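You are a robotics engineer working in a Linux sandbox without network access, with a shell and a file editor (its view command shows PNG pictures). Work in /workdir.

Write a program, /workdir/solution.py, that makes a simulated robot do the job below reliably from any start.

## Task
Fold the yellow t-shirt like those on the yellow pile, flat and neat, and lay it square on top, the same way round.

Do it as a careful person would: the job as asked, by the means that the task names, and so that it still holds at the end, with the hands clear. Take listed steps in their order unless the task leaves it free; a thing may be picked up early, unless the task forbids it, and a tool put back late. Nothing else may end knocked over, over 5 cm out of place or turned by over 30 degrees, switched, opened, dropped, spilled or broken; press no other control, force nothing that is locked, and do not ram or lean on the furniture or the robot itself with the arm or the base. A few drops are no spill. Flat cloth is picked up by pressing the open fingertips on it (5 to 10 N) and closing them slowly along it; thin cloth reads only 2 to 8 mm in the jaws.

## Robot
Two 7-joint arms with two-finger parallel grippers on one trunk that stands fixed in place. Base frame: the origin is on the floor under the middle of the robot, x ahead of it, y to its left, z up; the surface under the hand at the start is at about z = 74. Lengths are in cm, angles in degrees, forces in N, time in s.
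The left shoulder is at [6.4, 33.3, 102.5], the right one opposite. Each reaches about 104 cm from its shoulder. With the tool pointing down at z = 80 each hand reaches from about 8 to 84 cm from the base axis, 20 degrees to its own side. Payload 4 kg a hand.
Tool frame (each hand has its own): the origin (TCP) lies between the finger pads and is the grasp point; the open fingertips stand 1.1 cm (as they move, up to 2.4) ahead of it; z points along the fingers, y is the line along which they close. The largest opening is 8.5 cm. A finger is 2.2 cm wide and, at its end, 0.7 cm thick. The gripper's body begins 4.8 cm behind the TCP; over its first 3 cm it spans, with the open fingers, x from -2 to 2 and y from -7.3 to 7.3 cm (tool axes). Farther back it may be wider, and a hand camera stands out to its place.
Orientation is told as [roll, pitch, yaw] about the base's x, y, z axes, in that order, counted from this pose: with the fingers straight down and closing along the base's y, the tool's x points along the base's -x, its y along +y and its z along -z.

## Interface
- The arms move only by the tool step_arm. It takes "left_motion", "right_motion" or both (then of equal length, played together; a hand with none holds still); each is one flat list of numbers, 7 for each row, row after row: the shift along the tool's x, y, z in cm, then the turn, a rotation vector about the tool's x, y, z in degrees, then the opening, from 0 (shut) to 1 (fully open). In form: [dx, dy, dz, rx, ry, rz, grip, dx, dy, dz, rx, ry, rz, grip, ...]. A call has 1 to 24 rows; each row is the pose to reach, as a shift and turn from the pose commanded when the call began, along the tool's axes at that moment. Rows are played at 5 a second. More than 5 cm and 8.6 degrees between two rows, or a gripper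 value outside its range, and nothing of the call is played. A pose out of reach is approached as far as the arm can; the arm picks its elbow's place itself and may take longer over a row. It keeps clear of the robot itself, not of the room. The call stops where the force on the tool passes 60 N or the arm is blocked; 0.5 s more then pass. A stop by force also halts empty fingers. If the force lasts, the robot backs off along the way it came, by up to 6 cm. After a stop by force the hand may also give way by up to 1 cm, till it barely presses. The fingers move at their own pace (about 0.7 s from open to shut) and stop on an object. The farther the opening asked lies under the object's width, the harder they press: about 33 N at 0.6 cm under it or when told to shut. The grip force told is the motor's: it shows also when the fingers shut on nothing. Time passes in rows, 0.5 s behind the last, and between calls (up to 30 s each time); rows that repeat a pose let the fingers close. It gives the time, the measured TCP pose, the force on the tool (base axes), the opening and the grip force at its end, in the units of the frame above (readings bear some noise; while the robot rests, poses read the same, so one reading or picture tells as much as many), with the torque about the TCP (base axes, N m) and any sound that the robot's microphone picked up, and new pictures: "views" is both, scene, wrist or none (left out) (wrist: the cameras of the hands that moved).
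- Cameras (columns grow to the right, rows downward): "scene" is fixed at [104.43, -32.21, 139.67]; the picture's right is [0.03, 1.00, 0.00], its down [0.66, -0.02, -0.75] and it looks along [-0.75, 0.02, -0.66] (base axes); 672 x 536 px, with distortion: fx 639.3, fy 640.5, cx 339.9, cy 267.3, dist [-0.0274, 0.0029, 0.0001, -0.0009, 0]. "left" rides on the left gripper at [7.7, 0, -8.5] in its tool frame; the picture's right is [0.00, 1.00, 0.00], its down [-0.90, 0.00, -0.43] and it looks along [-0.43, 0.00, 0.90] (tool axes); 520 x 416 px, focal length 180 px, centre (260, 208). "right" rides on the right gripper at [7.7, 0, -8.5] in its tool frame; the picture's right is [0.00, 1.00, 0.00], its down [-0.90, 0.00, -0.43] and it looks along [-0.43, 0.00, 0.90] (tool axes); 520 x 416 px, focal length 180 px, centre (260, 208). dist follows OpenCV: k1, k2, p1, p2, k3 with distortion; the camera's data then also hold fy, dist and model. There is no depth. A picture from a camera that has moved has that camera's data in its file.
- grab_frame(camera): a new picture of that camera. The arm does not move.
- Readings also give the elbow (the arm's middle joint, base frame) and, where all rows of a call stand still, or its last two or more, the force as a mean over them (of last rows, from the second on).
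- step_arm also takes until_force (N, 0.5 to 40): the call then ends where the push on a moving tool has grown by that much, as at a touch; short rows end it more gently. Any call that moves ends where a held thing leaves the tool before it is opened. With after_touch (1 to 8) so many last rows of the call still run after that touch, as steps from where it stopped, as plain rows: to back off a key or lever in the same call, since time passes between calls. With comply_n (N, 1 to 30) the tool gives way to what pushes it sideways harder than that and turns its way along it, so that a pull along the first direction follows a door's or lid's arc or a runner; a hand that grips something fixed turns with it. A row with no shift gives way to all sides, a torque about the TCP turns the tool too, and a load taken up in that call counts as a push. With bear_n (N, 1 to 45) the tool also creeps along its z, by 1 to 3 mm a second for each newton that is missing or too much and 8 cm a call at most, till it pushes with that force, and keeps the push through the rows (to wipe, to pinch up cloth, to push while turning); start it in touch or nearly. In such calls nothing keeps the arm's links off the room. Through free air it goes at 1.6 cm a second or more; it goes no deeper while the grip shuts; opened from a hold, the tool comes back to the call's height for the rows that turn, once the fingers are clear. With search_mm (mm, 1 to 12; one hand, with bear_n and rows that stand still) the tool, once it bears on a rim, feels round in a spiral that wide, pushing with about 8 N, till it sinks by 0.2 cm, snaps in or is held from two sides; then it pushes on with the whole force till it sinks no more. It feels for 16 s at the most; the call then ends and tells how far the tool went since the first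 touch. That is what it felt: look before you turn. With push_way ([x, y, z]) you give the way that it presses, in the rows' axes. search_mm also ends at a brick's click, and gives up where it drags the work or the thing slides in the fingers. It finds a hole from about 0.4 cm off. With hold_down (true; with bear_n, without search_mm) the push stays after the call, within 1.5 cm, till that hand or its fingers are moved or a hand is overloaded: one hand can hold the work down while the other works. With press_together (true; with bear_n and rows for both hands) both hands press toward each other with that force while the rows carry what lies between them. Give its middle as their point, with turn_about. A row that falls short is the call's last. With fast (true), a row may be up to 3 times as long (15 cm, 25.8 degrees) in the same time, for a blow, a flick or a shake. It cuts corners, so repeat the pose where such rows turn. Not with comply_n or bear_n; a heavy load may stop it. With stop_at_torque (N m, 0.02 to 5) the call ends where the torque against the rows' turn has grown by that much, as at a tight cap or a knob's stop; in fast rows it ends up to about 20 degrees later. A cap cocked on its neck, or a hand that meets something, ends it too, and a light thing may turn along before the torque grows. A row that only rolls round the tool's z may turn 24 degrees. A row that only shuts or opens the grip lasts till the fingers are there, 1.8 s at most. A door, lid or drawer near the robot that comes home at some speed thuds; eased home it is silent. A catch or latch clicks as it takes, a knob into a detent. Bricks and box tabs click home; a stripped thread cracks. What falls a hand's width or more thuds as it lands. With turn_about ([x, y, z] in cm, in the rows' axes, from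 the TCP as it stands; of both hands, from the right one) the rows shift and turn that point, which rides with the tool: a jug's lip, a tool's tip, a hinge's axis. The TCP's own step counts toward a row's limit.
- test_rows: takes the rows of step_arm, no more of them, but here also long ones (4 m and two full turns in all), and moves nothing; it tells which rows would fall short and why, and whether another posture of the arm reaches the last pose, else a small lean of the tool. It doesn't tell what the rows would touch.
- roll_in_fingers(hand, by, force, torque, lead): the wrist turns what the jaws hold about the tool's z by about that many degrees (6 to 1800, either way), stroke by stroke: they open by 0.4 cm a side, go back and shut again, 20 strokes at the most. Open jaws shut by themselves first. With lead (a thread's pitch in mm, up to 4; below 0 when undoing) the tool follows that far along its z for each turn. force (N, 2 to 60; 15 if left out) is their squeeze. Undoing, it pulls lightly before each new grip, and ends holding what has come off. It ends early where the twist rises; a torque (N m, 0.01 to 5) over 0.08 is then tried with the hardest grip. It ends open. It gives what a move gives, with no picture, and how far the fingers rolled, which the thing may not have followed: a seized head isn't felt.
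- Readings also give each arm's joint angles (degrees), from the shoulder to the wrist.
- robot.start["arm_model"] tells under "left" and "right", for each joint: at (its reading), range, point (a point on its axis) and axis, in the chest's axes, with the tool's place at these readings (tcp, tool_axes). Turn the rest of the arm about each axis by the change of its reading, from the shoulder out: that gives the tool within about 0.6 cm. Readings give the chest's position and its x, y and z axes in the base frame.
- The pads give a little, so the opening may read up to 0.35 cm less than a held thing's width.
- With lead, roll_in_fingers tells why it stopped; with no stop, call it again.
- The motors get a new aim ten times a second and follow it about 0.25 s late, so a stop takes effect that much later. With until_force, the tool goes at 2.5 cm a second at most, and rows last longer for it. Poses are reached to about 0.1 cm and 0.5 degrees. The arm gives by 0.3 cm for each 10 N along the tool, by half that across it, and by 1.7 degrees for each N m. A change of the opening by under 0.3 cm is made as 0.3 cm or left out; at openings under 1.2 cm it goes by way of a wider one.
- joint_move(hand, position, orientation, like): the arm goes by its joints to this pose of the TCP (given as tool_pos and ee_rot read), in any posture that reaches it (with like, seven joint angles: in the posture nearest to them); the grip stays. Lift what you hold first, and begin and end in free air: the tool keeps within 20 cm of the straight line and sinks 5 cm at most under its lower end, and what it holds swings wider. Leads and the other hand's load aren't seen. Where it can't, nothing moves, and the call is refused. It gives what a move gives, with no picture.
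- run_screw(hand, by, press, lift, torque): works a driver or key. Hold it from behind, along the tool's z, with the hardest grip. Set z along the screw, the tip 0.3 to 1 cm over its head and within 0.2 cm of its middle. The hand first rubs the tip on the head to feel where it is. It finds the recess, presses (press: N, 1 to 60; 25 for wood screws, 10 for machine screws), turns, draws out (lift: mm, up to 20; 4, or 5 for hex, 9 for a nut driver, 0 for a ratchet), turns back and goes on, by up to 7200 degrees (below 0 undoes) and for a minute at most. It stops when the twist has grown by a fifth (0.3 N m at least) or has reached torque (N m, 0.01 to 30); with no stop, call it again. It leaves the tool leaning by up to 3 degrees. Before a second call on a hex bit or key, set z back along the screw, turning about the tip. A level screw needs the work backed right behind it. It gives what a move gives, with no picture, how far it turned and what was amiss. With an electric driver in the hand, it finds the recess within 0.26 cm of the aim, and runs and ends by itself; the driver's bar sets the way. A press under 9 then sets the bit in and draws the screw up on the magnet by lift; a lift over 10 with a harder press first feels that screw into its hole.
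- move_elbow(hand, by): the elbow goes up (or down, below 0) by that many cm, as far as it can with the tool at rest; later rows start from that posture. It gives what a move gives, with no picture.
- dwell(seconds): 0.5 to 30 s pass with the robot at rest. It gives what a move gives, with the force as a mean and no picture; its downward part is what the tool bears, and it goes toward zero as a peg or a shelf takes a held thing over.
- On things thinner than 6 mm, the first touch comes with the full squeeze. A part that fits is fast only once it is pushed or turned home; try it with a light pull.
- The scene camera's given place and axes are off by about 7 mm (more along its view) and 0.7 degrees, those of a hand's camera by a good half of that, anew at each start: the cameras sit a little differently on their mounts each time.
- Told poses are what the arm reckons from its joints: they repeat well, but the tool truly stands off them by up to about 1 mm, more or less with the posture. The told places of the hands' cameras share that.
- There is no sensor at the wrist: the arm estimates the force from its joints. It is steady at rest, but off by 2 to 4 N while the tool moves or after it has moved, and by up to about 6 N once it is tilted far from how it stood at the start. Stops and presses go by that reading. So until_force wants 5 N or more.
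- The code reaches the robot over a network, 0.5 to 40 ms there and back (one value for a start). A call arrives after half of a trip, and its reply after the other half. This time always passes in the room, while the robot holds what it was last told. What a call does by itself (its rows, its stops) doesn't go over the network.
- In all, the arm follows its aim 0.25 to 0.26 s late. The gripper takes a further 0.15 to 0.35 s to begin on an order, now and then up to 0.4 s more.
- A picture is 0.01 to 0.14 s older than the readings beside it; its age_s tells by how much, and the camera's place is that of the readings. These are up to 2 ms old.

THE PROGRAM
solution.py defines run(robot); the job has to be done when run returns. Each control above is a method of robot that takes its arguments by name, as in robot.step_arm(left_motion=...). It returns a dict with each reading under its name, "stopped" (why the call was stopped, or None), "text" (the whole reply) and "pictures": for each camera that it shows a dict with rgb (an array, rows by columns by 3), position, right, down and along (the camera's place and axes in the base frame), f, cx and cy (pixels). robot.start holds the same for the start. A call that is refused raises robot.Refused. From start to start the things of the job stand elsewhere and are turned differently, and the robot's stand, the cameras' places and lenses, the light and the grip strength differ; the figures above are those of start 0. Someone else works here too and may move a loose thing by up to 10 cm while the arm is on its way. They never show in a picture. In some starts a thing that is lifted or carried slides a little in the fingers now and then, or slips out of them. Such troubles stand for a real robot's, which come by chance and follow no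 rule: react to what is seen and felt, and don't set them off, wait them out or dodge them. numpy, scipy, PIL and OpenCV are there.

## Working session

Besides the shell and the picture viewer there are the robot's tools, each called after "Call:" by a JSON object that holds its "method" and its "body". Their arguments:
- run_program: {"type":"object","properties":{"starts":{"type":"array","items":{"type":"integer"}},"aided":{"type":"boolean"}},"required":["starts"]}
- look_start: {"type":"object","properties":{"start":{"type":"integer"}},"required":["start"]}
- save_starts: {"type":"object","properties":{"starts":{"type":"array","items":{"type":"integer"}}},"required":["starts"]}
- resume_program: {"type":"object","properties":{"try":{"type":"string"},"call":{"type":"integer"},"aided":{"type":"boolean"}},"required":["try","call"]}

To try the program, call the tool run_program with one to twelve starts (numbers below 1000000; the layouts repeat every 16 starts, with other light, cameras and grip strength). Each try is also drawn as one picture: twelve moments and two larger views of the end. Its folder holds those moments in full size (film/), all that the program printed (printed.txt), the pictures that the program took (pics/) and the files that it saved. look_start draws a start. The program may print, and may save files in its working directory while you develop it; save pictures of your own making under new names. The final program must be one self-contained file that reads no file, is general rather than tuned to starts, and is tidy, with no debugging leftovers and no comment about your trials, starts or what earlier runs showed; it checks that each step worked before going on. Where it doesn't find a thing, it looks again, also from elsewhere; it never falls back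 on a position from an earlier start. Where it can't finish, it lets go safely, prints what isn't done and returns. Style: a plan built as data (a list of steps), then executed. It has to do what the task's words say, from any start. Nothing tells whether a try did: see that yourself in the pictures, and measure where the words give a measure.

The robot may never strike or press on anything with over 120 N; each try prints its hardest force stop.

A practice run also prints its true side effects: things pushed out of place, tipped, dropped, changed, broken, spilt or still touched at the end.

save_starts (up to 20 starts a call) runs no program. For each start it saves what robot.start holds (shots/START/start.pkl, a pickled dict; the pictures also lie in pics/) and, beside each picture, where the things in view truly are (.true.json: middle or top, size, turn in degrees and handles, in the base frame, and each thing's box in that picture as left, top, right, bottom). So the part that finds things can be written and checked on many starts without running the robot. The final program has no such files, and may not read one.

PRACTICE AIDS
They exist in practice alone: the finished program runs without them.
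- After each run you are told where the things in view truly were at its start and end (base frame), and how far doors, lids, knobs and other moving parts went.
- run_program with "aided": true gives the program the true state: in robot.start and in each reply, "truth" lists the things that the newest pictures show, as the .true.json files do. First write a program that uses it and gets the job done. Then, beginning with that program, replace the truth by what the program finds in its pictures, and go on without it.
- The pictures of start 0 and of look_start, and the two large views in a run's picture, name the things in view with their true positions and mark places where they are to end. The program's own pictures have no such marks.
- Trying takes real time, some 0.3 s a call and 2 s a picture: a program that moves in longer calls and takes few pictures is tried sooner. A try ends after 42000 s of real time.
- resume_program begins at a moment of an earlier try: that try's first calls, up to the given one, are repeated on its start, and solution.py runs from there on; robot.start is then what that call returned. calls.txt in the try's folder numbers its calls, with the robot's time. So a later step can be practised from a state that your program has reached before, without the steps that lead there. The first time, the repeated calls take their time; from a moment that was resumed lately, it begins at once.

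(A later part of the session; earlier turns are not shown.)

```bash
cd /workdir; cat dev/b_arm.py
```

```text
# ---------------------------------------------------------------- the arms

SHOULDER = {"left": np.array([6.2, 33.1, 102.5]), "right": np.array([6.2, -33.1, 102.5])}
UPPER_ARM, FOREARM, HAND = 42.1, 31.4, 33.3     # the hand: from the wrist to the fingertips
TIP = 2.3                                       # nearly shut fingertips stand this far ahead of the TCP
FULL_OPEN = 8.5
FLIP = np.diag([-1.0, 1, -1])                   # the tool's axes where its orientation reads zero
FREE_AIR = TABLE_Z + 17                         # above all that stands on the table
CAMERA = np.array([7.7, 0.0, -8.5 - TIP])       # from the fingertips, in the tool's axes
BULK = np.array([[0, 0, -2, 1.8], [0, 3.5, -7, 2.5], [0, -3.5, -7, 2.5], [0, 0, -13, 5], [0, 0, -22, 5],
                 [0, 0, -33, 6], [7.5, 2, -12, 2.5], [7.5, -2, -12, 2.5], [-3.5, 0, -12, 3]])  # balls
RADII = np.r_[BULK[:, 3], [5.5] * 7]


def tool(heading, lean=0.0, roll=0.0):
    """Tool axes: the camera faces along the heading, the fingers lean that way and roll to the left."""
    heading, lean, roll = (a[..., None] for a in np.broadcast_arrays(*map(np.radians, (heading, lean, roll))))
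    ahead = np.concatenate([np.cos(heading), np.sin(heading), 0 * heading], -1)
    up = np.cos(roll) * UP + np.sin(roll) * np.cross(ahead, UP)
    sine, cosine = np.sin(lean), np.cos(lean)
    return np.stack([cosine * ahead + sine * up, np.cross(ahead, up), sine * ahead - cosine * up], -1)


def heading_of(axes):
    return angle(axes[:2, 1]) + 90


def between(first, second, share):
    return Slerp([0, 1], Rotation.from_matrix([first, second]))(share).as_matrix()


def sag(axes):
    """How far the lowest corner of nearly shut fingers lies under the middle of their tips."""
    return 1.1 * abs(axes[2, 0]) + 2.0 * abs(axes[2, 1])


def heel(axes):
    """From where a leaning finger meets the cloth to the middle of its tip."""
    return axes[:, 0] * (0.8, 0.8, 1.1) * np.clip(axes[2, 0] / 0.3, -1, 1)


def other(hand):
    return HANDS[hand == "left"]


def bearing(hand, point):
    return angle(np.asarray(point)[..., :2] - SHOULDER[hand][:2])


def arm_joints(hand, tip, fingers):
    """Wrist and (raised) elbow for fingertips at `tip` that point along `fingers`."""
    wrist = tip - HAND * fingers
    line = wrist - SHOULDER[hand]
    far = np.linalg.norm(line, axis=-1, keepdims=True)
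    out = line / far
    run = np.clip((far ** 2 + UPPER_ARM ** 2 - FOREARM ** 2) / (2 * far), -UPPER_ARM, UPPER_ARM)
    rise = np.sqrt(UPPER_ARM ** 2 - run ** 2)
    return wrist, SHOULDER[hand] + run * out + rise * unit(UP - out * out[..., 2:])


def upright_joints(hand, tip, axes):
    """About the joint angles with which the arm takes this pose, its elbow raised."""
    wrist, elbow = arm_joints(hand, tip, axes[:, 2])
    sense, own = -1 if hand == "left" else 1, bearing(hand, wrist)
    upper, fore, fingers = (np.degrees(np.arctan2(link[:2] @ way(own), link[2]))
                            for link in (elbow - SHOULDER[hand], wrist - elbow, axes[:, 2]))
    return wrap(np.array([sense * own, upper, 0, fore - upper, 0, fingers - fore, sense * (heading_of(axes) - own)]))


def elbow_out(hand, tip, fingers):
    """How far the elbow stands out from over the shoulder; near zero the arm is apt to turn over."""
    wrist, elbow = arm_joints(hand, tip, fingers)
    return ((elbow - SHOULDER[hand])[..., :2] * way(bearing(hand, wrist))).sum(-1)


def wrist_bend(hand, tip, fingers):
    wrist, elbow = arm_joints(hand, tip, fingers)
    return np.degrees(np.arccos(np.clip((unit(wrist - elbow) * fingers).sum(-1), -1, 1)))


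def strain(hand, tip, fingers):
    """Above zero where the arm cannot take this pose."""
    far = apart(tip - HAND * fingers, SHOULDER[hand])
    return np.max([far - 71.8, 26.5 - far, (wrist_bend(hand, tip, fingers) - 111) / 3], 0)


def within_reach(hand, tip):
    """The point, drawn in level toward the shoulder if the stretched arm does not come so far."""
    out = tip - SHOULDER[hand]
    share = min(1, np.sqrt(over(104 ** 2 - out[2] ** 2)) / np.linalg.norm(out[:2]))
    return SHOULDER[hand] + out * (share, share, 1)


def eased(hand, tip, axes):
    """The axes, tilted no more than the arm needs to hold the fingertips there."""
    if strain(hand, tip, axes[:, 2]) <= 0:
        return axes
    tilts = np.arange(-90, 100, 0.5)
    turns = Rotation.from_rotvec(np.outer(tilts, np.r_[way(bearing(hand, tip) - 90), 0]), degrees=True)
    best = np.argmin(1000 * over(strain(hand, tip, turns.apply(axes[:, 2]))) + np.abs(tilts))
    return turns[best].as_matrix() @ axes


def lean_table():
    leans = np.array(sorted(range(-20, 92, 2), key=abs))
    out, height = np.meshgrid(np.arange(0.5, 120), np.arange(0, 72, 2), indexing="ij")
    tip = above(np.stack([out, 0 * out], -1) + SHOULDER["left"][:2], height)[:, :, None]
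    fine = strain("left", tip, tool(0, leans)[..., 2]) <= -0.5
    return np.where(fine.any(-1), leans[fine.argmax(-1)], 180)


LEANS = lean_table()


def lean_needed(hand, xy, height):
    """Least lean with which the hand reaches these places; 180 where it cannot."""
    return LEANS[np.minimum(apart(xy, SHOULDER[hand][:2]), 119).astype(int), int(min(height, 70) / 2)]


def effort(hand, xy, height=0):
    """A cost for working at these places, which rises steeply toward the end of the reach."""
    lean = np.abs(lean_needed(hand, xy, height))
    if height > 8:
        return over(lean - 60) / 10 + 100 * (lean > 84)
    return (lean / 40) ** 2 + over(lean - 42 - height) / 2 + 100 * (lean > 54 + height)


def body(hand, tip, axes):
    """The centres of the balls (see RADII) that fill gripper and arm."""
    wrist, elbow = arm_joints(hand, tip, axes[..., 2])
    links = [wrist + share * (elbow - wrist) for share in (1 / 3, 2 / 3, 1)]
    links += [elbow + share * (SHOULDER[hand] - elbow) for share in (0.25, 0.5, 0.75, 1)]
    gripper = tip[..., None, :] + np.einsum("...ij,bj->...bi", axes, BULK[:, :3])
    return np.concatenate([gripper, np.stack(links, -2)], -2)


def room_between(left, right):
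    """The gap between two bodies."""
    square = (left ** 2).sum(-1)[..., None] + (right ** 2).sum(-1)[..., None, :] - 2 * left @ np.swapaxes(right, -1, -2)
    return (np.sqrt(over(square)) - RADII - RADII[:, None]).min((-1, -2))


def crowding(left_xy, right_xy, height=0):
    """A cost for the arms being in each other's way with their fingertips at these places."""
    bodies = [body(hand, above(xy, height), tool(bearing(hand, xy), np.minimum(lean_needed(hand, xy, height), 90)))
              for hand, xy in zip(HANDS, (left_xy, right_xy))]
    gap = room_between(*bodies)
    return (over(10 - gap) / 5) ** 2 + over(4 - gap)


# How a hand may stand on a point: the cost of a degree off the heading, the most lean, the most roll.
PINCHING, LOOSE, ALOFT = (1 / 25, 55, 0), (1 / 90, 55, 0), (1 / 60, 86, 75)
LAYING, STACKING = (1 / 20, 55, 30), (1 / 25, 65, 15)


def postures(hand, tip, headings, manner):
    """The best few ways (costs, axes) to stand on a point, near one of these headings."""
    twisting, most_lean, most_roll = manner
    own = bearing(hand, tip)
    heads = wrap(np.r_[np.arange(-120, 121, 10), np.array(headings) - own])
    head, lean, roll = (a.ravel() for a in np.meshgrid(
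        own + heads[np.abs(heads) < 130], np.arange(-24, most_lean, 2), np.arange(-most_roll, most_roll + 1, 15)))
    axes = tool(head, lean, roll)
    fingers = axes[..., 2]
    tilt = np.degrees(np.arccos(-fingers[:, 2]))
    stretch = np.maximum(strain(hand, tip, fingers), strain(hand, tip + 3 * UP, fingers))
    cost = (twisting * np.min([np.abs(wrap(head - h)) for h in headings], 0) + np.abs(head - own) / 300
            + over(np.abs(head - own) - 90) / 10 + tilt / 40 + over(tilt - most_lean + 15) / 6 + np.abs(roll) / (most_roll + 10)
            + 20 * over(stretch + 0.4) + over(28 - wrist_bend(hand, tip, fingers)) / 8 + over(8 - elbow_out(hand, tip, fingers)) / 4)
    order = np.argsort(cost)
    kinds = np.unique((head // 20 * 10000 + lean // 10 * 100 + roll // 15)[order], return_index=True)[1]
    best = order[np.sort(kinds)[:80 if most_roll else 30]]
    return cost[best], axes[best]


def view_pose(hand, xy, height):
    """A pose whose camera, at this height, has the place in the middle of what the fingers leave free."""
    head, leans = bearing(hand, xy), np.arange(-2, 70, 2)
    axes = tool(head, leans)
    tips = above(xy - np.outer(height * np.tan(np.radians(leans - 6)), way(head)), height) - axes @ CAMERA
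    best = np.argmin(100 * over(strain(hand, tips, axes[..., 2]) + 2) + 3 * over(7 - elbow_out(hand, tips, axes[..., 2])) + np.abs(leans - 10))
    return tips[best], axes[best], FULL_OPEN


class Arms:
    """Moves the fingertips of one or both hands along straight legs."""

    def __init__(self, robot):
        self.robot = robot
        self.state = dict(robot.start)
        self.opening = {hand: min(self.width(hand), FULL_OPEN) for hand in HANDS}
        self.opening = {hand: w if w > 2 else 0.0 for hand, w in self.opening.items()}  #dev
        self.calls, self.truths = 0, {}  #dev
        self.note(robot.start)  #dev

    def note(self, reply):  #dev
        for t in reply.get('truth', []):  #dev
            if t['name'] == 'yellow t-shirt': self.truths['shirt'] = t  #dev
            if t['name'].startswith('folded'): self.truths[round((t['centre'][2] - 75) / 2.1)] = t  #dev
  #dev
    def call(self, control, **arguments):
        try:
            reply = getattr(self.robot, control)(**arguments)
        except self.robot.Refused as refusal:
            raise Setback(f"the robot refused a move ({refusal})") from None
        self.state.update(reply)
        self.calls += 1; self.note(reply)  #dev
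        return reply

    def axes(self, hand):
        turn = Rotation.from_euler("xyz", self.state[hand + "_ee_rot"], degrees=True)
        return turn.as_matrix() @ FLIP

    def tip(self, hand):
        return np.array(self.state[hand + "_tool_pos"], float) + TIP * self.axes(hand)[:, 2]

    def span(self):
        return apart(self.tip("left")[:2], self.tip("right")[:2])

    def body(self, hand):
        return body(hand, self.tip(hand), self.axes(hand))

    def width(self, hand):
        return self.state[hand + "_width"]

    def push(self, hand):
        return self.state[hand + "_force"][2]

    def stances(self, tips, headings, manner, near=None):
        """Tool axes for each of these hands on its point, with room between the arms, and like those in `near`."""
        options = {hand: postures(hand, tip, headings[hand], manner) for hand, tip in tips.items()}
        bodies = [body(hand, tips[hand], options[hand][1]) if hand in tips else self.body(hand)[None] for hand in HANDS]
        costs = [options[hand][0] if hand in tips else np.zeros(1) for hand in HANDS]
        if near:
            costs = [cost + Rotation.from_matrix(near[hand].T @ options[hand][1]).magnitude() ** 2 for hand, cost in zip(HANDS, costs)]
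        gap = room_between(bodies[0][:, None], bodies[1][None])
        cost = costs[0][:, None] + costs[1] + over(9 - gap) / 2 + 2 * over(4 - gap)
        best = dict(zip(HANDS, np.unravel_index(np.argmin(cost), cost.shape)))
        return {hand: options[hand][1][best[hand]] for hand in tips}

    def rows(self, legs, fast=False):
        """Cuts legs into rows. A leg maps a hand to (fingertips, axes, opening), None keeping a part;
        it may also name its least number of "rows" and its longest "step"."""
        hands = [hand for hand in HANDS if any(hand in leg for leg in legs)]
        now = {hand: (self.tip(hand), self.axes(hand), self.opening[hand]) for hand in hands}
        rows = {hand: [] for hand in hands}
        shares = np.linspace(0, 1, 21)
        for leg in legs:
            need, moves = np.full(20, leg.get("rows", 1) / 20.01), {}
            for hand in hands:
                start = now[hand]
                goal = [old if new is None else new for new, old in zip((*leg.get(hand, ()), None, None, None), start)]
                goal[0] = within_reach(hand, goal[0])
                turns = Rotation.from_matrix([start[1]] + [
                    eased(hand, start[0] + s * (goal[0] - start[0]), axes)
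                    for s, axes in zip(shares[1:], between(start[1], goal[1], shares[1:]))])
                step = apart(goal[0], start[0]) / 20 / leg.get("step", 13.5 if fast else 4.5)
                swing = np.degrees((turns[1:] * turns[:-1].inv()).magnitude()) / (24 if fast else 8)
                need = np.maximum(need, np.maximum(step, swing))
                moves[hand] = start, goal, Slerp(shares, turns)
                now[hand] = goal[0], turns[-1].as_matrix(), goal[2]
            total = np.r_[0, np.cumsum(need)]
            for s in np.interp(np.linspace(0, total[-1], int(np.ceil(total[-1])) + 1)[1:], total, shares):
                for hand, (start, goal, turns) in moves.items():
                    rows[hand].append((start[0] + s * (goal[0] - start[0]), turns(s).as_matrix(),
                                       start[2] + s * (goal[2] - start[2])))
        return rows

    def clearance(self, rows):
        """The least gap between the arms along these rows."""
        return room_between(*(body(hand, *(np.array([row[i] for row in rows[hand]]) for i in (0, 1)))
                              if hand in rows else self.body(hand) for hand in HANDS)).min()

    def play(self, rows, **options):
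        """Plays rows; tells whether a touch that was asked for ended them."""
        if self.clearance(rows) < 3.5: log('   TIGHT', self.calls + 1, round(self.clearance(rows), 1))  #dev
        for first in range(0, len(next(iter(rows.values()))), 24):
            goals = {}
            for hand, path in rows.items():
                here, axes, flat = np.array(self.state[hand + "_tool_pos"]), self.axes(hand), []
                for goals[hand], turned, self.opening[hand] in path[first:first + 24]:
                    flat += [*(axes.T @ (goals[hand] - TIP * turned[:, 2] - here)),
                             *Rotation.from_matrix(axes.T @ turned).as_rotvec(degrees=True),
                             np.clip(self.opening[hand] / FULL_OPEN, 0, 1)]
                options[hand + "_motion"] = [float(x) for x in flat]
            stopped = self.call("step_arm", **options)["stopped"]
            if stopped and "until_force" in options:
                return True
            if stopped:
                raise Setback(stopped)
            if any(apart(goal, self.tip(hand)) > 2.5 for hand, goal in goals.items()):
                log('   SHORT', ' '.join(l for l in self.state['text'].split(chr(10)) if not l.startswith(('left_', 'right_', 'chest')))[:400])  #dev
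                raise Setback("an arm fell short")
        return False

    def go(self, *legs, **options):
        return self.play(self.rows(legs, options.get("fast")), **options)

    def swing(self, hand, tip, axes):
        """Goes to a pose in free air by the joints, into the posture with the elbow raised, if the robot can."""
        turn = Rotation.from_matrix(axes @ FLIP).as_euler("xyz", degrees=True)
        log('   swing', hand, [round(q) for q in self.state[hand + "_joint angles"]], '->', r1(upright_joints(hand, tip, axes)))  #dev
        with suppress(self.robot.Refused):
            self.state.update(self.robot.joint_move(hand=hand, position=(tip - TIP * axes[:, 2]).tolist(), orientation=turn.tolist(),
                                                    like=upright_joints(hand, tip, axes).tolist()))
            self.calls += 1; log('     done', [round(q) for q in self.state[hand + "_joint angles"]], self.state['clock'], self.state.get('stopped'))  #dev

    def straighten(self, hands, most=30):
        """Raises again an elbow that has drifted aside, and turns back a wrist that has turned over."""
        for hand in hands:
            joints = self.state[hand + "_joint angles"]
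            if self.tip(hand)[2] > FREE_AIR - 1 and (abs(joints[2]) > most or abs(joints[4]) > most + 45 or joints[5] < 0):
                self.swing(hand, self.tip(hand), self.axes(hand))

    def travel(self, goals):
        """Takes empty hands up and quickly through free air, one after the other or by a detour where they would meet."""
        first = {hand: (self.tip(hand) + UP * min(FREE_AIR - self.tip(hand)[2], 12), None, goal[2])
                 for hand, goal in goals.items() if self.tip(hand)[2] < FREE_AIR - 3}
        awkward = [hand for hand, (tip, axes, _) in goals.items()
                   if self.state[hand + "_joint angles"][1] < 7 or elbow_out(hand, tip, axes[:, 2]) < 5]
        if awkward:
            leaving = {hand: goal for hand, goal in goals.items() if hand not in awkward and goal[0][2] > FREE_AIR}
            if first or leaving:
                self.go(first, leaving, fast=True)
            for hand in awkward:
                tip, axes, _ = goals[hand]
                self.swing(hand, tip + over(FREE_AIR - tip[2]) * UP, axes)
            first = {}
        goals = {hand: goal for hand, goal in goals.items()
                 if apart(goal[0], self.tip(hand)) + abs(goal[2] - self.opening[hand]) > 0.6 or hand not in awkward}
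        if len(goals) > 1:
            orders = [[goals]] + [[{hand: goals[hand]} for hand in hands] for hands in (HANDS, HANDS[::-1])]
        else:
            orders = [legs for hand, (tip, *rest) in goals.items() for legs in (
                [goals], [{hand: (above(tip[:2] - 20 * way(bearing(hand, tip)), max(tip[2], FREE_AIR) - TABLE_Z), *rest)}, goals])]
        options = []
        for order in orders:
            options.append(self.rows([first] * bool(first) + order, True))
            if self.clearance(options[-1]) > 5:
                break
        if options:
            self.play(max(options, key=lambda rows: min(self.clearance(rows), 5)), fast=True)
        self.straighten(goals)

    def unwinding(self, hand, goal):
        """A pose on the way to the goal that unwinds the wrist's last joint."""
        model = self.robot.start["arm_model"][hand]
        sense = np.sign(np.dot(model["axis"][6], model["tool_axes"][2]))
        roll = -0.6 * sense * self.state[hand + "_joint angles"][6]
        return (self.tip(hand) + goal[0]) / 2, self.axes(hand) @ Rotation.from_euler("z", roll, degrees=True).as_matrix()

    def show(self, tag):  #dev
        st = self.state  #dev
        log(f"[{self.calls}] {tag} t={st['clock']}", *[f"\n    {h[0]}: {r1(self.tip(h))} head {wrap(heading_of(self.axes(h))):.0f} lean {np.degrees(np.arcsin(self.axes(h)[2,0])):.0f} roll {np.degrees(np.arcsin(self.axes(h)[2,1])):.0f} F{st[h+'_force']} w{st[h+'_width']} q{[round(q) for q in st[h+'_joint angles']]}" for h in HANDS])  #dev
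  #dev
    def tell(self, frame=None):  #dev
        t = self.truths.get('shirt')  #dev
        if not t: return  #dev
        own = lambda P: [r1([*frame.own(np.array(p[:2])), p[2] - 74]) for p in P] if frame else P  #dev
        log('   truth', 'own', own(t['own_corners']), 'neck', own([t['neck']]), 'corners', own(t['corners']), {k: t[k] for k in t if k not in ('own_corners', 'neck', 'corners', 'name', 'box')})  #dev
```

```bash
cd /workdir; cat dev/c_see.py
```

```text
# ---------------------------------------------------------------- pictures

def project(shot, points):
    """Pixels of points in a picture; far outside it for those that cannot be in it."""
    d = np.asarray(points, float) - np.array(shot["position"])
    depth = d @ shot["along"]
    depth = np.where(depth > 1, depth, np.nan)
    x, y = d @ shot["right"] / depth, d @ shot["down"] / depth
    if "dist" in shot:
        k1, k2, p1, p2, k3 = shot["dist"]
        r = x * x + y * y
        k = np.where(r < 1, 1 + k1 * r + k2 * r ** 2 + k3 * r ** 3, np.nan)
        x, y = x * k + 2 * p1 * x * y + p2 * (r + 2 * x * x), y * k + p1 * (r + 2 * y * y) + 2 * p2 * x * y
    pixels = np.stack([shot["f"] * x + shot["cx"], shot.get("fy", shot["f"]) * y + shot["cy"]], -1)
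    return np.nan_to_num(pixels, nan=-99.0).clip(-9999, 9999).astype(np.float32)


def sample(shot, points, image):
    pixels = project(shot, points)
    return cv2.remap(image, pixels[..., 0], pixels[..., 1], cv2.INTER_LINEAR)


def sample_mask(shot, points, mask):
    return sample(shot, points, mask.astype(np.uint8) * 255) > 127


TINTS = np.array([(-0.19, -0.16), (0.2, -0.84)])    # logarithms of red and blue over green: the table, the shirts
CASTS = np.linspace(-0.35, 0.35, 71)


class Balance:
    """Learns a camera's colour cast from the table and the shirts in its pictures, and takes it out."""

    def __init__(self):
        self.votes = np.zeros((len(TINTS), len(CASTS), len(CASTS)))

    def __call__(self, shot):
        rgb = cv2.GaussianBlur(shot["rgb"].astype(np.float32), (0, 0), 0.7) + 0.01
        tints = np.log(rgb[..., ::2] / rgb[..., 1:2])[(rgb[..., 1] > 50) & (rgb.max(-1) < 250)]
        for votes, tint in zip(self.votes, TINTS):
            votes += cv2.GaussianBlur(np.histogram2d(*(tints - tint).T, len(CASTS), [(-0.355, 0.355)] * 2)[0], (0, 0), 3)
        score = np.log(self.votes + 1).sum(0) - (CASTS ** 2 + CASTS[:, None] ** 2) / 0.05
        red, blue = CASTS[list(np.unravel_index(score.argmax(), score.shape))]
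        self.cast = red, blue  #dev
        r, g, b = (rgb / np.exp([red, 0, blue]).astype(np.float32)).transpose(2, 0, 1)
        return {**shot, "planes": (np.where(rgb[..., 0] > 250, np.maximum(r, 1.2 * g), r), g, b)}   # bright yellow clips its red


def is_table(shot):
    r, g, b = shot["planes"]
    tint = (g - r) / (g + 1)
    green = (g > 1.01 * b) & (b > 0.88 * r)
    sure = green & (tint > 0.08) & (g > 60)
    if not sure.any():
        return sure
    return green & (tint > 0.45 * np.median(tint[sure])) & (g > 0.55 * np.median(g[sure]))


def is_dyed(shot):
    """Pixels of the shirts' strong yellow; in dim light the print's brown passes too."""
    r, g, b = shot["planes"]
    return opened((r > 0.97 * g) & (r - b > 0.45 * r) & (r > 30), 1)


def is_print(shot):
    r, g, b = shot["planes"]
    dyed, redness, depth = is_dyed(shot), (r - g) / (np.abs(r - b) + 1), (r - b) / (r + 1)
    if not dyed.any():
        return dyed
    return opened(grown(dyed, 20) & (depth > 0.64 * np.median(depth[dyed])) & (redness > np.percentile(redness[dyed], 30) + 0.13), 1)


def is_cloth(shot):
    """Dyed pixels with their blurred rim and the pale spot inside the print."""
    r, g, b = shot["planes"]
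    brown = is_print(shot)
    dyed = is_dyed(shot) | brown
    return dyed | grown(dyed, 1) & (r - b > 0.3 * r) | grown(brown, 12) & (r > g) & (r - b > 0.1 * r) & (r > 110)


def disc(radius):
    return cv2.getStructuringElement(cv2.MORPH_ELLIPSE, (2 * radius + 1, 2 * radius + 1))


def opened(mask, radius):
    return cv2.morphologyEx(mask.astype(np.uint8), cv2.MORPH_OPEN, disc(radius)) > 0


def grown(mask, radius):
    return cv2.dilate(mask.astype(np.uint8), disc(radius)) > 0


def outline(mask):
    """Cells (row, column) round the largest patch of a mask."""
    return max(cv2.findContours(mask.astype(np.uint8), cv2.RETR_EXTERNAL, cv2.CHAIN_APPROX_NONE)[0],
               key=cv2.contourArea)[:, 0, ::-1]


def filled(cells, shape):
    return cv2.fillPoly(np.zeros(shape, np.uint8), [np.ascontiguousarray(cells[:, ::-1], np.int32)], 1) > 0


def largest(mask):
    """The largest patch, with its holes filled."""
    return filled(outline(mask), mask.shape) if mask.any() else mask


def hull(mask):
    return filled(cv2.convexHull(np.argwhere(mask).astype(np.int32))[:, 0], mask.shape)


class Grid:
    """Square cells on the table's plane, from the corner `low` to the corner `high`."""

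    def __init__(self, low, high, cell):
        self.low, self.cell = np.array(low, float), cell
        self.xy = np.stack(np.meshgrid(*(np.arange(a, b, cell) for a, b in zip(low, high)), indexing="ij"), -1)

    def read(self, values, xy):
        cells = np.moveaxis((xy - self.low) / self.cell, -1, 0)
        return map_coordinates(values, cells.reshape(2, -1), float, 1, "nearest").reshape(cells.shape[1:])

    def depth(self, mask):
        """Distance to the mask's edge: positive inside it, negative outside."""
        inside, outside = (cv2.distanceTransform(m.astype(np.uint8), cv2.DIST_L2, 5) for m in (mask, ~mask))
        return (inside - outside + 0.5 - mask) * self.cell


ROOM = Grid((0, -150), (160, 110), 0.5)


def table_seen(shots):
    return opened(np.any([sample_mask(s, above(ROOM.xy, 0), is_table(s)) for s in shots], 0), 2)


def front_edge(top):
    """The table's near edge: the direction into the table, and its distance from the base."""
    rim = ROOM.xy[tuple(outline(top).T)]
    best = (0,)
    for into in way(np.arange(-80, 80, 0.5)):
        far = rim @ into
        near = np.percentile(far, 3) + 0.5
        best = max(best, ((np.abs(far - near) < 0.8).sum(), into, near), key=lambda b: b[0])
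    return best[1:]


# ---------------------------------------------------------------- garments seen from above

BODY, LENGTH, NECK = 16.0, 44.2, 5.3            # the shirt: half its width, its length, half its collar
PRINT, EARS = 26.3, 31.1                        # from the hem to the print's middle and to its top
SEAM = way(np.arange(-170, -9, 4)) * (5.9, 6.6) + (0, 43)   # round the collar's front
CREASE = 0.045                                  # shading that marks a wrinkle
PATTERN = Grid((-40, -18), (40, 62), 0.5)
HALF_SHIRT = np.array([(BODY, 0), (BODY, 27), (20.5, 26), (24.5, 33.5), (13, 40), (NECK, LENGTH), (2.5, LENGTH - 1.2)])
SILHOUETTE = PATTERN.depth(filled((np.r_[HALF_SHIRT, HALF_SHIRT[::-1] * (-1, 1)] - PATTERN.low) / PATTERN.cell, PATTERN.xy.shape[:2]))


def both_sides(*strokes):
    """Points along strokes (start, end, count) and along their mirror images, as x and y."""
    half = np.concatenate([np.linspace(*stroke) for stroke in strokes])
    return np.concatenate([half, half * (-1, 1)]).T


def flat_shape():
    """The outline of the spread shirt, without its sleeves."""
    return both_sides(((1, 0), (13, 0), 3), ((BODY, 3), (BODY, 13), 3), ((BODY, 17), (BODY, 23), 4),
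                      ((13, 40), (NECK, LENGTH - 0.4), 4), ((3, LENGTH - 1.2), (1, LENGTH - 1.4), 2))


def folded_shape(width, length):
    """The outline of the shirt with its sides folded in, from the collar down to this length."""
    return both_sides(((1, 0), (width / 2 - 2, 0), 4), ((width / 2, 2), (width / 2, length - 4), 8),
                      ((7.5, length - 1.7), (NECK - 0.5, length - 0.2), 3), ((3, length - 0.9), (1, length - 1.1), 2))


class View:
    """The cloth round a place as a picture shows it, mapped onto the level at which it lies."""

    def __init__(self, shot, centre, height, radius, allowed):
        self.grid = Grid(centre - radius, centre + radius, 0.25)
        level = above(self.grid.xy, height)
        allowed, self.brown = allowed(level), sample_mask(shot, level, is_print(shot))
        yellow = largest(opened(sample_mask(shot, level, is_dyed(shot)) & ~self.brown & allowed, 1))
        if self.area(yellow) < 15:
            raise Setback("no cloth is in view")
        self.mask = largest(opened(sample_mask(shot, level, is_cloth(shot)) & allowed & grown(hull(yellow), 3), 1))
        self.print = largest(opened(self.brown & self.mask, 2))
        self.print = hull(self.print) if self.print.any() else self.print
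        self.light = np.log(sample(shot, level, shot["planes"][1]) + 5)
        self.depth = cv2.GaussianBlur(self.grid.depth(self.mask), (0, 0), 1.2)
        self.points, self.rim = self.grid.xy[self.mask], self.grid.xy[tuple(outline(self.mask).T)]
        self.centre = self.points.mean(0)
        self.face_up = self.area(self.print) > 15
        self.emblem = self.grid.xy[self.print].mean(0) if self.face_up else self.centre
        self.image = sample(shot, level, shot['rgb'])  #dev

    def area(self, mask):
        return mask.sum() * self.grid.cell ** 2

    def fit(self, shape, frame, size=(), most=np.inf):
        """The frame and size with which a shape lies on the cloth's edge, and how far the cloth passes its points."""
        def misfit(values):
            return np.minimum(self.grid.read(self.depth, Frame(values[:2], way(values[2])).at(*shape(*values[3:]))), most)

        found = least_squares(misfit, [*frame.origin, angle(frame.up), *size], loss="soft_l1", f_scale=0.5, max_nfev=40)
        return Frame(found.x[:2], way(found.x[2])), found.x[3:], found.fun

    def fit_spread(self, expected):
        """Frame and misfits of a shirt that lies more or less open, turned any way; its collar is expected that way."""
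        window, best = Grid((-34, -34), (35, 35), 1).xy, (-np.inf,)
        for up in way(np.arange(0, 360, 7.5)):
            x, y = Frame(-up * LENGTH / 2, up).own(window)
            weights = (np.clip(PATTERN.read(SILHOUETTE, np.stack([x, y], -1)), -4, 2) / 2,
                       3 * np.clip(7 - np.hypot(x, y - PRINT), 0, 4) / 4, 12 * np.clip(4 - np.hypot(x, y - PRINT + 3), 0, 3) / 3)
            score = sum(cv2.filter2D(mask[::4, ::4].astype(np.float32), -1, weight, borderType=cv2.BORDER_CONSTANT)
                        for mask, weight in zip((self.mask, self.print, self.print & ~self.brown), weights)) + 15 * up @ expected
            middle = self.grid.xy[::4, ::4].reshape(-1, 2)[score.argmax()]
            best = max(best, (score.max(), Frame(middle - up * LENGTH / 2, up)), key=lambda b: b[0])
        frame, _, misfit = self.fit(flat_shape, best[1], most=3)
        return frame, misfit

    def fit_folded(self):
        """Frame, size and a measure of misfit of a folded shirt that shows its print."""
        if not self.face_up:
            raise Setback("no folded shirt shows its print")
        fits = []
        for up in way(np.arange(0, 360, 45)):
            frame, size, misfit = self.fit(folded_shape, Frame(self.emblem - 5 * up, up), (0.6 * 2 * BODY, LENGTH / 2))
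            fits.append((frame, size, np.abs(misfit).mean() + apart(frame.at(0, 5), self.emblem) / 5))
        return min(fits, key=lambda fit: fit[2])

    def wrinkles(self, frame, width, low, high):
        """The share of a patch of plain cloth that is shaded by wrinkles."""
        x, y = frame.own(self.grid.xy)
        plain = ((self.depth > 1.2) & ~grown(self.print, 5)).astype(np.float32)
        fine, broad = (cv2.GaussianBlur(self.light * plain, (0, 0), s) / (cv2.GaussianBlur(plain, (0, 0), s) + 1e-6)
                       for s in (2, 8))
        patch = (plain > 0) & (np.abs(x) < width / 2) & (y > low) & (y < high)
        return (np.abs(fine - broad) > CREASE)[patch].mean() if patch.any() else 1.0

    def collar(self, frame):
        """How far to the right of the frame's axis the collar's dark seam has its middle."""
        dark = cv2.GaussianBlur(self.light, (0, 0), 2.4) - self.light
        shifts = Grid((-4, -2.5), (4.1, 2.1), 0.25).xy.reshape(-1, 2)
        seams = frame.at(*np.moveaxis(shifts[:, None] + SEAM, -1, 0))
        return shifts[np.argmax(self.grid.read(dark, seams).clip(-0.05, 0.08).mean(1) - np.abs(shifts[:, 0]) / 1000), 0]

    def grip(self, scores):
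        """The point of the rim that scores best, and the direction from there into the cloth."""
        point = self.rim[np.argmax(scores)]
        return point, unit(self.points[apart(self.points, point) < 4].mean(0) - point)

    def sharpness(self):
        """For each point of the rim, how little cloth lies round it."""
        share = cv2.filter2D(self.mask.astype(np.float32), -1, disc(12) / disc(12).sum())
        return 1 - self.grid.read(share, self.rim)

    def extent(self, xy, direction):
        """How far the cloth reaches from a point along a direction."""
        across, along = Frame(xy, direction).own(self.rim)
        near = np.abs(across) < max(0.5, np.abs(across).min() + 0.2)
        return along[near].max()

    def draw(self, name, frame, shape=None, marks=()):  #dev
        im = self.image[..., ::-1].copy(); px = lambda p: tuple(int(v) for v in ((p - self.grid.low) * 4)[::-1])  #dev
        for p in self.rim[::3]: im[px(p)[::-1]] = (255, 0, 0)  #dev
        if shape is not None:  #dev
            for p in frame.at(*shape): cv2.circle(im, px(p), 1, (0, 0, 255), -1)  #dev
        for p in marks: cv2.circle(im, px(p), 3, (255, 0, 255), 1)  #dev
        X, Y = np.meshgrid(np.arange(-32, 32, 0.2), np.arange(54, -10, -0.2))  #dev
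        c = ((frame.at(X, Y) - self.grid.low) * 4).astype(np.float32)  #dev
        cv2.imwrite(name + '.png', cv2.remap(im, c[..., 1], c[..., 0], cv2.INTER_LINEAR))  #dev
```

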